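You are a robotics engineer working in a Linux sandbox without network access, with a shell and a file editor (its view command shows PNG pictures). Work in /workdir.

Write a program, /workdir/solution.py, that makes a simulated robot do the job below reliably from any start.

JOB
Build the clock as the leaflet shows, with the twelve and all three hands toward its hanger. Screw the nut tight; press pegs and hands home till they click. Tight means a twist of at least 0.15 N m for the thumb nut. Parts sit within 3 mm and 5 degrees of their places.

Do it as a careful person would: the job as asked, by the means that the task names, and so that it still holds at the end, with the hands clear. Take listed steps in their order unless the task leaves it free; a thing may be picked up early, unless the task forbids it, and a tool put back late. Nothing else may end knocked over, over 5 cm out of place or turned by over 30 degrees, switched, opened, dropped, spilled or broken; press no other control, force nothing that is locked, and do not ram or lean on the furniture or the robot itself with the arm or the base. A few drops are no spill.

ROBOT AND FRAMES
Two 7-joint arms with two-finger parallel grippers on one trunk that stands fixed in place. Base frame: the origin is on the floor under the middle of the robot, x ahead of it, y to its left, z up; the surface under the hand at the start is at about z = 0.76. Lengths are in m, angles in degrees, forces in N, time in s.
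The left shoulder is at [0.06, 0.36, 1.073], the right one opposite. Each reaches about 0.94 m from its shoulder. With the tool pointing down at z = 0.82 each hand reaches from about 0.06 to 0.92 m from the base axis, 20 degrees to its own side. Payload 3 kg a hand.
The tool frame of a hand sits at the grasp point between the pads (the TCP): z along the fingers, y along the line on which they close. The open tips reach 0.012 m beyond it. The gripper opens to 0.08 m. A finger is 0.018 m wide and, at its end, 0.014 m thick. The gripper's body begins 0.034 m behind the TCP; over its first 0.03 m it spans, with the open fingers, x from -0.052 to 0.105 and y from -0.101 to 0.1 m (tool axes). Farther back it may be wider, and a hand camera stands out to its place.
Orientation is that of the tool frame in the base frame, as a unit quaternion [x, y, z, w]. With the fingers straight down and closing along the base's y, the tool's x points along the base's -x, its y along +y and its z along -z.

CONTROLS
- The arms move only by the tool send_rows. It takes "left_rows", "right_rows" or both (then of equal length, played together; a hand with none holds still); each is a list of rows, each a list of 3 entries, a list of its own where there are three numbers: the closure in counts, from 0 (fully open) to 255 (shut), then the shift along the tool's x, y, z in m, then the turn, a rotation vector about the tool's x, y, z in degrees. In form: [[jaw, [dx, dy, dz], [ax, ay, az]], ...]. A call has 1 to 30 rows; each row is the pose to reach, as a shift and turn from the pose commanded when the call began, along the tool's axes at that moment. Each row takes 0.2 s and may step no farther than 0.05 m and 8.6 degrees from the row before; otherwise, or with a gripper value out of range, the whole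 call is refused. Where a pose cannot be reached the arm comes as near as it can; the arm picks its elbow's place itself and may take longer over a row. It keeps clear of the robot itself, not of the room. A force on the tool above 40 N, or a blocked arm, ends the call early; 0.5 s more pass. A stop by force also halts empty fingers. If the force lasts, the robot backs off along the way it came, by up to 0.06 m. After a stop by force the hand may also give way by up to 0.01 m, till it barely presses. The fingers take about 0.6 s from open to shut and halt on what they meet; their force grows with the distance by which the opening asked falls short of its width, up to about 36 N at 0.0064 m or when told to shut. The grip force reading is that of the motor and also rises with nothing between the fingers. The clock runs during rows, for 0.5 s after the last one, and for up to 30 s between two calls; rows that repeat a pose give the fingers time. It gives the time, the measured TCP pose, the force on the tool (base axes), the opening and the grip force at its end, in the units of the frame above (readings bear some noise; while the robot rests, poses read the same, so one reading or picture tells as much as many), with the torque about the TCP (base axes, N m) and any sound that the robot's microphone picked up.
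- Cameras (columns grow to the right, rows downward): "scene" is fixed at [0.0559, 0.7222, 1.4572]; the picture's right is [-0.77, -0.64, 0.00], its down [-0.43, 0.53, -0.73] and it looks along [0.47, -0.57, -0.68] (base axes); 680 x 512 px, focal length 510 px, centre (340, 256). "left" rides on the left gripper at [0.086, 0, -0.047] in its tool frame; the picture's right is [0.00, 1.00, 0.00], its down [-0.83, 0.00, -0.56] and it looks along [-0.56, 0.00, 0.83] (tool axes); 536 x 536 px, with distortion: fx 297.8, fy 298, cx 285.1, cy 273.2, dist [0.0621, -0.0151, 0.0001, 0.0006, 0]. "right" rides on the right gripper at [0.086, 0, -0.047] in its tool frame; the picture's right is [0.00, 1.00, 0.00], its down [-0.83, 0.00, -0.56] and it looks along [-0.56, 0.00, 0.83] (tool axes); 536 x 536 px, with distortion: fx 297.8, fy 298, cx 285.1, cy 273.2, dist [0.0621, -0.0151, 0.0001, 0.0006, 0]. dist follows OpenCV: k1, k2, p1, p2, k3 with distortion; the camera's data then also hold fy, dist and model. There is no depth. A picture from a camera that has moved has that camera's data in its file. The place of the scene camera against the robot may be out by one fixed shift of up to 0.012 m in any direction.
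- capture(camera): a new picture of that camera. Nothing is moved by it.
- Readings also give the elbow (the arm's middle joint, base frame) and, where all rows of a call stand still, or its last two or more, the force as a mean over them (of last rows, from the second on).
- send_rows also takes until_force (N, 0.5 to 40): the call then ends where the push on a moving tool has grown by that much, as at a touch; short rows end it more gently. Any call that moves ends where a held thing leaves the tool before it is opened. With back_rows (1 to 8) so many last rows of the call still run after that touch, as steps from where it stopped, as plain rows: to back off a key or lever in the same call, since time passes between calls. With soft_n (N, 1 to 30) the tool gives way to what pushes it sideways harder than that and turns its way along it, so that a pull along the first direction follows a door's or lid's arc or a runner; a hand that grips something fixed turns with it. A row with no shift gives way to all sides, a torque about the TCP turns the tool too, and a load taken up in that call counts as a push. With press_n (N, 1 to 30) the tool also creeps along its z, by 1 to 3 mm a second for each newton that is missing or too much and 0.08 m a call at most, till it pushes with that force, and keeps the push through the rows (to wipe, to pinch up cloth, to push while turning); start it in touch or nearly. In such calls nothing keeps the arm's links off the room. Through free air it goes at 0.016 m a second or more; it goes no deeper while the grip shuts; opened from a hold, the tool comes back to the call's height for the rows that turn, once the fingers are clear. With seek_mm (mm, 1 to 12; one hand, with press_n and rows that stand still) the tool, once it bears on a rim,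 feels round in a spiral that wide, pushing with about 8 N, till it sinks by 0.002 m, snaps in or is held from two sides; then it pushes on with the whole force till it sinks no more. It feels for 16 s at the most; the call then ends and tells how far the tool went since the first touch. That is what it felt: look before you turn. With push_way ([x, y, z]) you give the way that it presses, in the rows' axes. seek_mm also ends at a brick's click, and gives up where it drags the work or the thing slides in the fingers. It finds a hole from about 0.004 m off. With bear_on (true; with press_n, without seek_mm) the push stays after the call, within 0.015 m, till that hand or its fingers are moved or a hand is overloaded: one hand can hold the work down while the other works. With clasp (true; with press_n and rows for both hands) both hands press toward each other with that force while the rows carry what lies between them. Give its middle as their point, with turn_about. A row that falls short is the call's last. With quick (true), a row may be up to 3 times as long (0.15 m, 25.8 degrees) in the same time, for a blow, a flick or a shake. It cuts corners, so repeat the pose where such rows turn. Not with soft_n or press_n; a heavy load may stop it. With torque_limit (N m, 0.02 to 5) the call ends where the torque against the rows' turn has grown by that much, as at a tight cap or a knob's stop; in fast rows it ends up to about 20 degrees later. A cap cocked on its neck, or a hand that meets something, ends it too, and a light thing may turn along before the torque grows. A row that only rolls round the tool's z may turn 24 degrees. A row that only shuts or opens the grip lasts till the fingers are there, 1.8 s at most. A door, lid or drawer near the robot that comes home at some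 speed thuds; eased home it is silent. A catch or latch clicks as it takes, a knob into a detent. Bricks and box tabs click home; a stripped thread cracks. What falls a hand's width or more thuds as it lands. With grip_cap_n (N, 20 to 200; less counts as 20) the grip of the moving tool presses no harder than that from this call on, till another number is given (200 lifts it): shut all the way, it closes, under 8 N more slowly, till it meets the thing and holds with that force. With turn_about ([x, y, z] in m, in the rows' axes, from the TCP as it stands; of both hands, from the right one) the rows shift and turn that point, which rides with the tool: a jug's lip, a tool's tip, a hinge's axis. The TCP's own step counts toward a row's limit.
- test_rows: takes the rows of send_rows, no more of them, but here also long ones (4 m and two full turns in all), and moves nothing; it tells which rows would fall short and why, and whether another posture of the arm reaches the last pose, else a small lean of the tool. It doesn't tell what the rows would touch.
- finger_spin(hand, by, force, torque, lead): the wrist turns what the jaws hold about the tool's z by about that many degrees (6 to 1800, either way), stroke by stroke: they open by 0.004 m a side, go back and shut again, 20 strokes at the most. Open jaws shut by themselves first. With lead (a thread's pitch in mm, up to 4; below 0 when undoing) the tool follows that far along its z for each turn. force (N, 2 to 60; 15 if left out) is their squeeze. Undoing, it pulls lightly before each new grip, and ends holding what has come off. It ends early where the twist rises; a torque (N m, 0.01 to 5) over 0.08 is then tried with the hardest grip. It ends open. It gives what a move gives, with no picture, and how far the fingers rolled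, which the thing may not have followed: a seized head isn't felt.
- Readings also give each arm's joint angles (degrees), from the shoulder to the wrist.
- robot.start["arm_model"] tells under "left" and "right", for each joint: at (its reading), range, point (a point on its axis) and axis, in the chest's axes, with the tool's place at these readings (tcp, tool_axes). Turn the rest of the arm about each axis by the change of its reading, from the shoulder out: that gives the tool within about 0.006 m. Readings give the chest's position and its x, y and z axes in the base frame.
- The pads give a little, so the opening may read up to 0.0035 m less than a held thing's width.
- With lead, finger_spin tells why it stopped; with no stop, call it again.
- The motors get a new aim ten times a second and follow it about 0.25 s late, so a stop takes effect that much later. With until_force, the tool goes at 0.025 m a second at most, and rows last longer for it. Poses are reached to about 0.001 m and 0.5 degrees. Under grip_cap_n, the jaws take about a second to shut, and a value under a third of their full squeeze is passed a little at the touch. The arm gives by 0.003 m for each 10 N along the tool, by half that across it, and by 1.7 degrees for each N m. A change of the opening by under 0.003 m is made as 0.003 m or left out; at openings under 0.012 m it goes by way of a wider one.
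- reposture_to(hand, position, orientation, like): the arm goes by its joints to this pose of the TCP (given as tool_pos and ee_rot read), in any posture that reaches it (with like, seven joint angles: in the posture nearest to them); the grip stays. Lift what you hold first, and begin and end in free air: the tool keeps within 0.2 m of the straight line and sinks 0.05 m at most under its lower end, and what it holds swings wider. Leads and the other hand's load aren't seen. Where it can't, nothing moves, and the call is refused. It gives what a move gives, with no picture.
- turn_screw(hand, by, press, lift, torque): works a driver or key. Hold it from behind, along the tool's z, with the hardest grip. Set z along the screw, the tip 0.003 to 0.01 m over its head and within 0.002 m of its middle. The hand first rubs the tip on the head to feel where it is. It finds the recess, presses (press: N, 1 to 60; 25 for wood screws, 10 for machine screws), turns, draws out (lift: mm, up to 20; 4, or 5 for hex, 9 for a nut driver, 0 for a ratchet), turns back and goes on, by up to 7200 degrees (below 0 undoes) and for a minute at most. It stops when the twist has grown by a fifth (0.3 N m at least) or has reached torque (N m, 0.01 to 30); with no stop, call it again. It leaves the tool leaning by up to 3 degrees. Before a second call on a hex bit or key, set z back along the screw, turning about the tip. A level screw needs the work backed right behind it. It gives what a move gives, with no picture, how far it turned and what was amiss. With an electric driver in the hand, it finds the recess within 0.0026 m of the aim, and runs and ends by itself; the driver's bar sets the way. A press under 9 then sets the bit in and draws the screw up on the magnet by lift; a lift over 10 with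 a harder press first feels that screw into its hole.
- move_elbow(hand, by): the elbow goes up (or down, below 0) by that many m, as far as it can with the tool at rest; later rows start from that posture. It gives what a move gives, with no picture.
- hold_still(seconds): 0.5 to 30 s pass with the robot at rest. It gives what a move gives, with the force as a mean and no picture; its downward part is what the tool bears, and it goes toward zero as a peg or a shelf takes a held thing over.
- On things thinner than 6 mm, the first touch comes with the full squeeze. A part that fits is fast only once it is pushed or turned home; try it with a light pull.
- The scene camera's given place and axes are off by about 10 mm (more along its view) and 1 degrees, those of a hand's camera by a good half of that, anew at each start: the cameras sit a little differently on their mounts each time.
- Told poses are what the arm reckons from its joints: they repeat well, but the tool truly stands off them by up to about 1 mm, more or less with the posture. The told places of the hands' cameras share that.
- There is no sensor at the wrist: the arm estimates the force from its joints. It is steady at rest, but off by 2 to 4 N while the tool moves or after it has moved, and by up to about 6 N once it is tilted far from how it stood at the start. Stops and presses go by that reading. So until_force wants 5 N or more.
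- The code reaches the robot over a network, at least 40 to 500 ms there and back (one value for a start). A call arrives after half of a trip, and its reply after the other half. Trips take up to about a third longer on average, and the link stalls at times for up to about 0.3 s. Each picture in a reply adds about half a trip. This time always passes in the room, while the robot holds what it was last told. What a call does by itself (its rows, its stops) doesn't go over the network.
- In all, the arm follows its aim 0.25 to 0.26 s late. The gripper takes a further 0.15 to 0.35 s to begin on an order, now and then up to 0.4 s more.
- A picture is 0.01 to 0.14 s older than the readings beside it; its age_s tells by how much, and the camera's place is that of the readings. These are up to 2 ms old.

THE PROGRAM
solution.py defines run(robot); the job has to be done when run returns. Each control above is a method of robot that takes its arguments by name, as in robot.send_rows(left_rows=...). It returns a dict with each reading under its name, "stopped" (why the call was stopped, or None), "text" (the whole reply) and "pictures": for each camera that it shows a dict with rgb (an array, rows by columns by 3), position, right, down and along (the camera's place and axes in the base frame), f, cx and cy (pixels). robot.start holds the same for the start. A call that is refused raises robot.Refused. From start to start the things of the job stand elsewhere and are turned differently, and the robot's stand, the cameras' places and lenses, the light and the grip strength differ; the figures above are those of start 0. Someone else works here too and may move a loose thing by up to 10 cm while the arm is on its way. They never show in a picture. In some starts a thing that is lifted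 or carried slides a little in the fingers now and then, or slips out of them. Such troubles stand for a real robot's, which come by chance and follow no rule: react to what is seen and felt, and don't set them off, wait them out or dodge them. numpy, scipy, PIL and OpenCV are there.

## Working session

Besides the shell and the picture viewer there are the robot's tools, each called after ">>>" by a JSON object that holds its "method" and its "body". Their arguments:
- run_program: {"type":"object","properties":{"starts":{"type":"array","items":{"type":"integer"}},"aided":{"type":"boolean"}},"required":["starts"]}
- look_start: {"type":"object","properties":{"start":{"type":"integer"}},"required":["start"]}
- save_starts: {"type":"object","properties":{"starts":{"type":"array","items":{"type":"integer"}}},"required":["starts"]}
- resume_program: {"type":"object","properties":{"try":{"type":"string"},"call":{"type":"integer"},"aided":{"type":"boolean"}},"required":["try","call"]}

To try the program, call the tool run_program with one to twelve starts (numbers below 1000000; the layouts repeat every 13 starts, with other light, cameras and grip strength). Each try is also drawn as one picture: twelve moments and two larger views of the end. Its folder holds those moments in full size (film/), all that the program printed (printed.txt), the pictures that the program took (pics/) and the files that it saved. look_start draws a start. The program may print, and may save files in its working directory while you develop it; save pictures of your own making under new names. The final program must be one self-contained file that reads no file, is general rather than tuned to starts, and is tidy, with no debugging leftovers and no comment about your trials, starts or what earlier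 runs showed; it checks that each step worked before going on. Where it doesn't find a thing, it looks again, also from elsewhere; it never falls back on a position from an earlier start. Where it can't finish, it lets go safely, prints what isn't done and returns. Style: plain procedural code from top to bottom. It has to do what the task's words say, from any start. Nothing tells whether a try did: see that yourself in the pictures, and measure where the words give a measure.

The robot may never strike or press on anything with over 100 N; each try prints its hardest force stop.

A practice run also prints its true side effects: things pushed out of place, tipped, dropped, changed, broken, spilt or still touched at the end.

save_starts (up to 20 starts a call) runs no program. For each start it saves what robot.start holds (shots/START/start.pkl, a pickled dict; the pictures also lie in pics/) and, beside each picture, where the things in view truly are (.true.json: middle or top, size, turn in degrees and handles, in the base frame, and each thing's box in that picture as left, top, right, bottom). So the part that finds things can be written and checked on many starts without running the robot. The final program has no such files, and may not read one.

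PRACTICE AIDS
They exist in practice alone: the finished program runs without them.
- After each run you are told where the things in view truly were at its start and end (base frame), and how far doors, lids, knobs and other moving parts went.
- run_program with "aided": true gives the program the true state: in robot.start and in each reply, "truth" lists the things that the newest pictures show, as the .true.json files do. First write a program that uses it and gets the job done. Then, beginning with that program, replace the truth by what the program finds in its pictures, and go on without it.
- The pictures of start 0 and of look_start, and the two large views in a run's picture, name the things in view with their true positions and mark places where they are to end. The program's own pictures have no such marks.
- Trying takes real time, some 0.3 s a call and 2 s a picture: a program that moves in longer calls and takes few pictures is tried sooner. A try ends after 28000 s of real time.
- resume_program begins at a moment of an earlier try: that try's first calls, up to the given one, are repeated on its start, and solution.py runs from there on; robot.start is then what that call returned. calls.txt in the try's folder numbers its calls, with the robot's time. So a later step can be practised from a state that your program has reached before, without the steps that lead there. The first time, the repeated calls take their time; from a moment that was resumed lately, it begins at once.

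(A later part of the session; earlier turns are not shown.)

View /tmp/o.png

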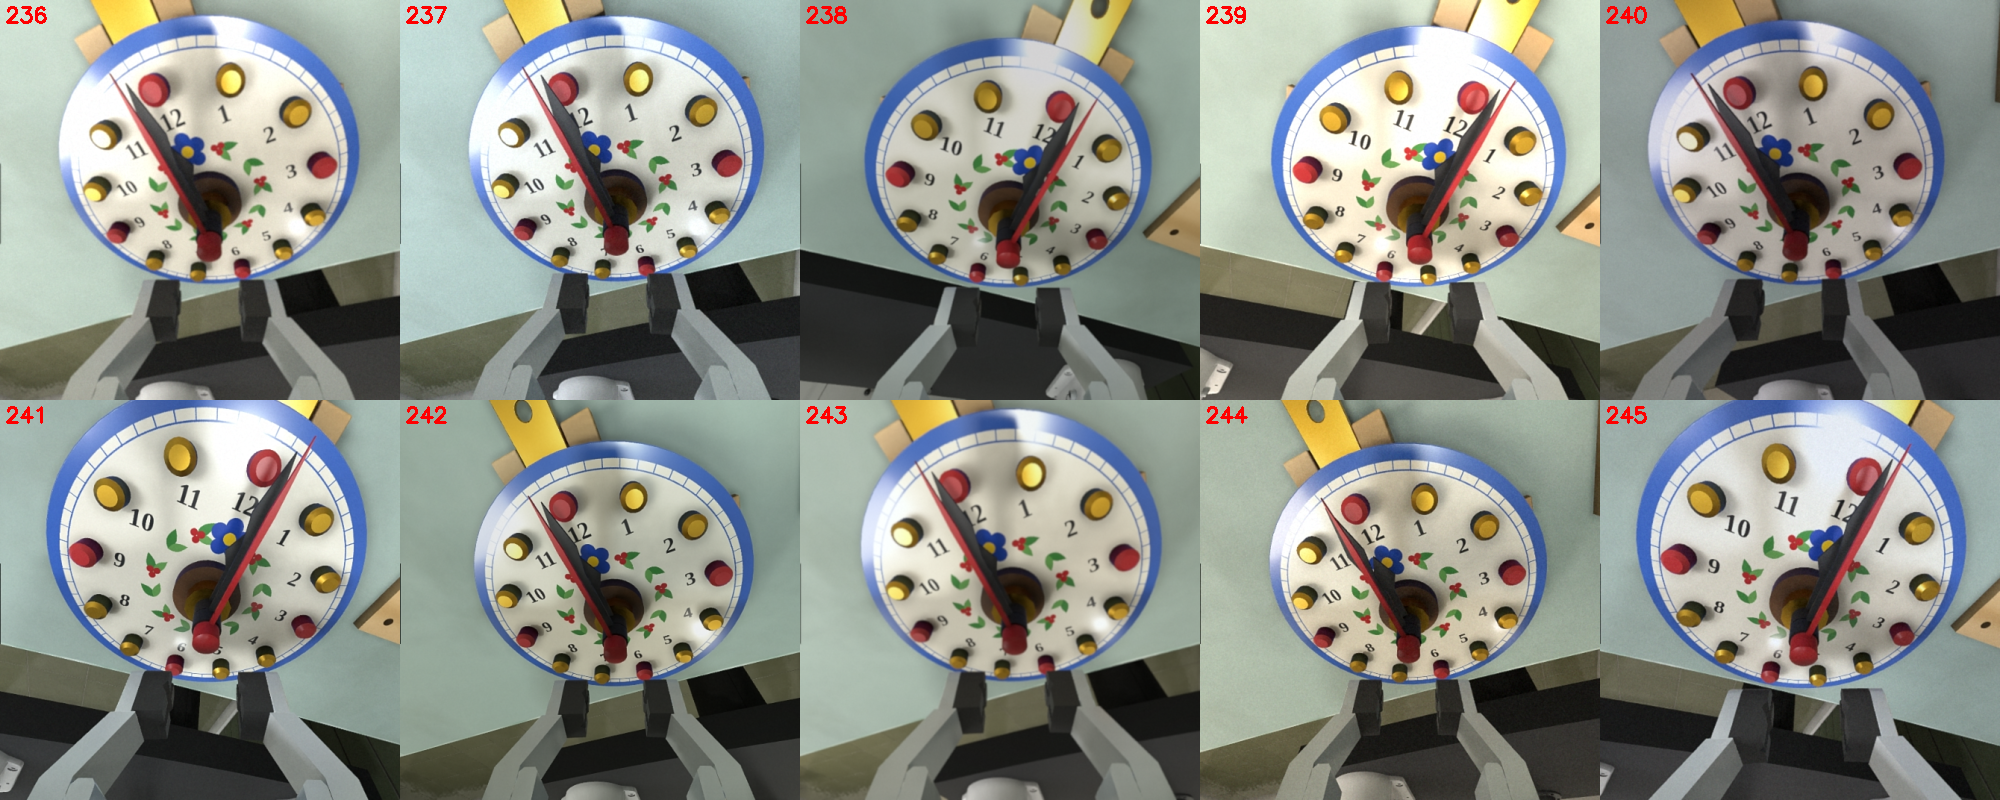

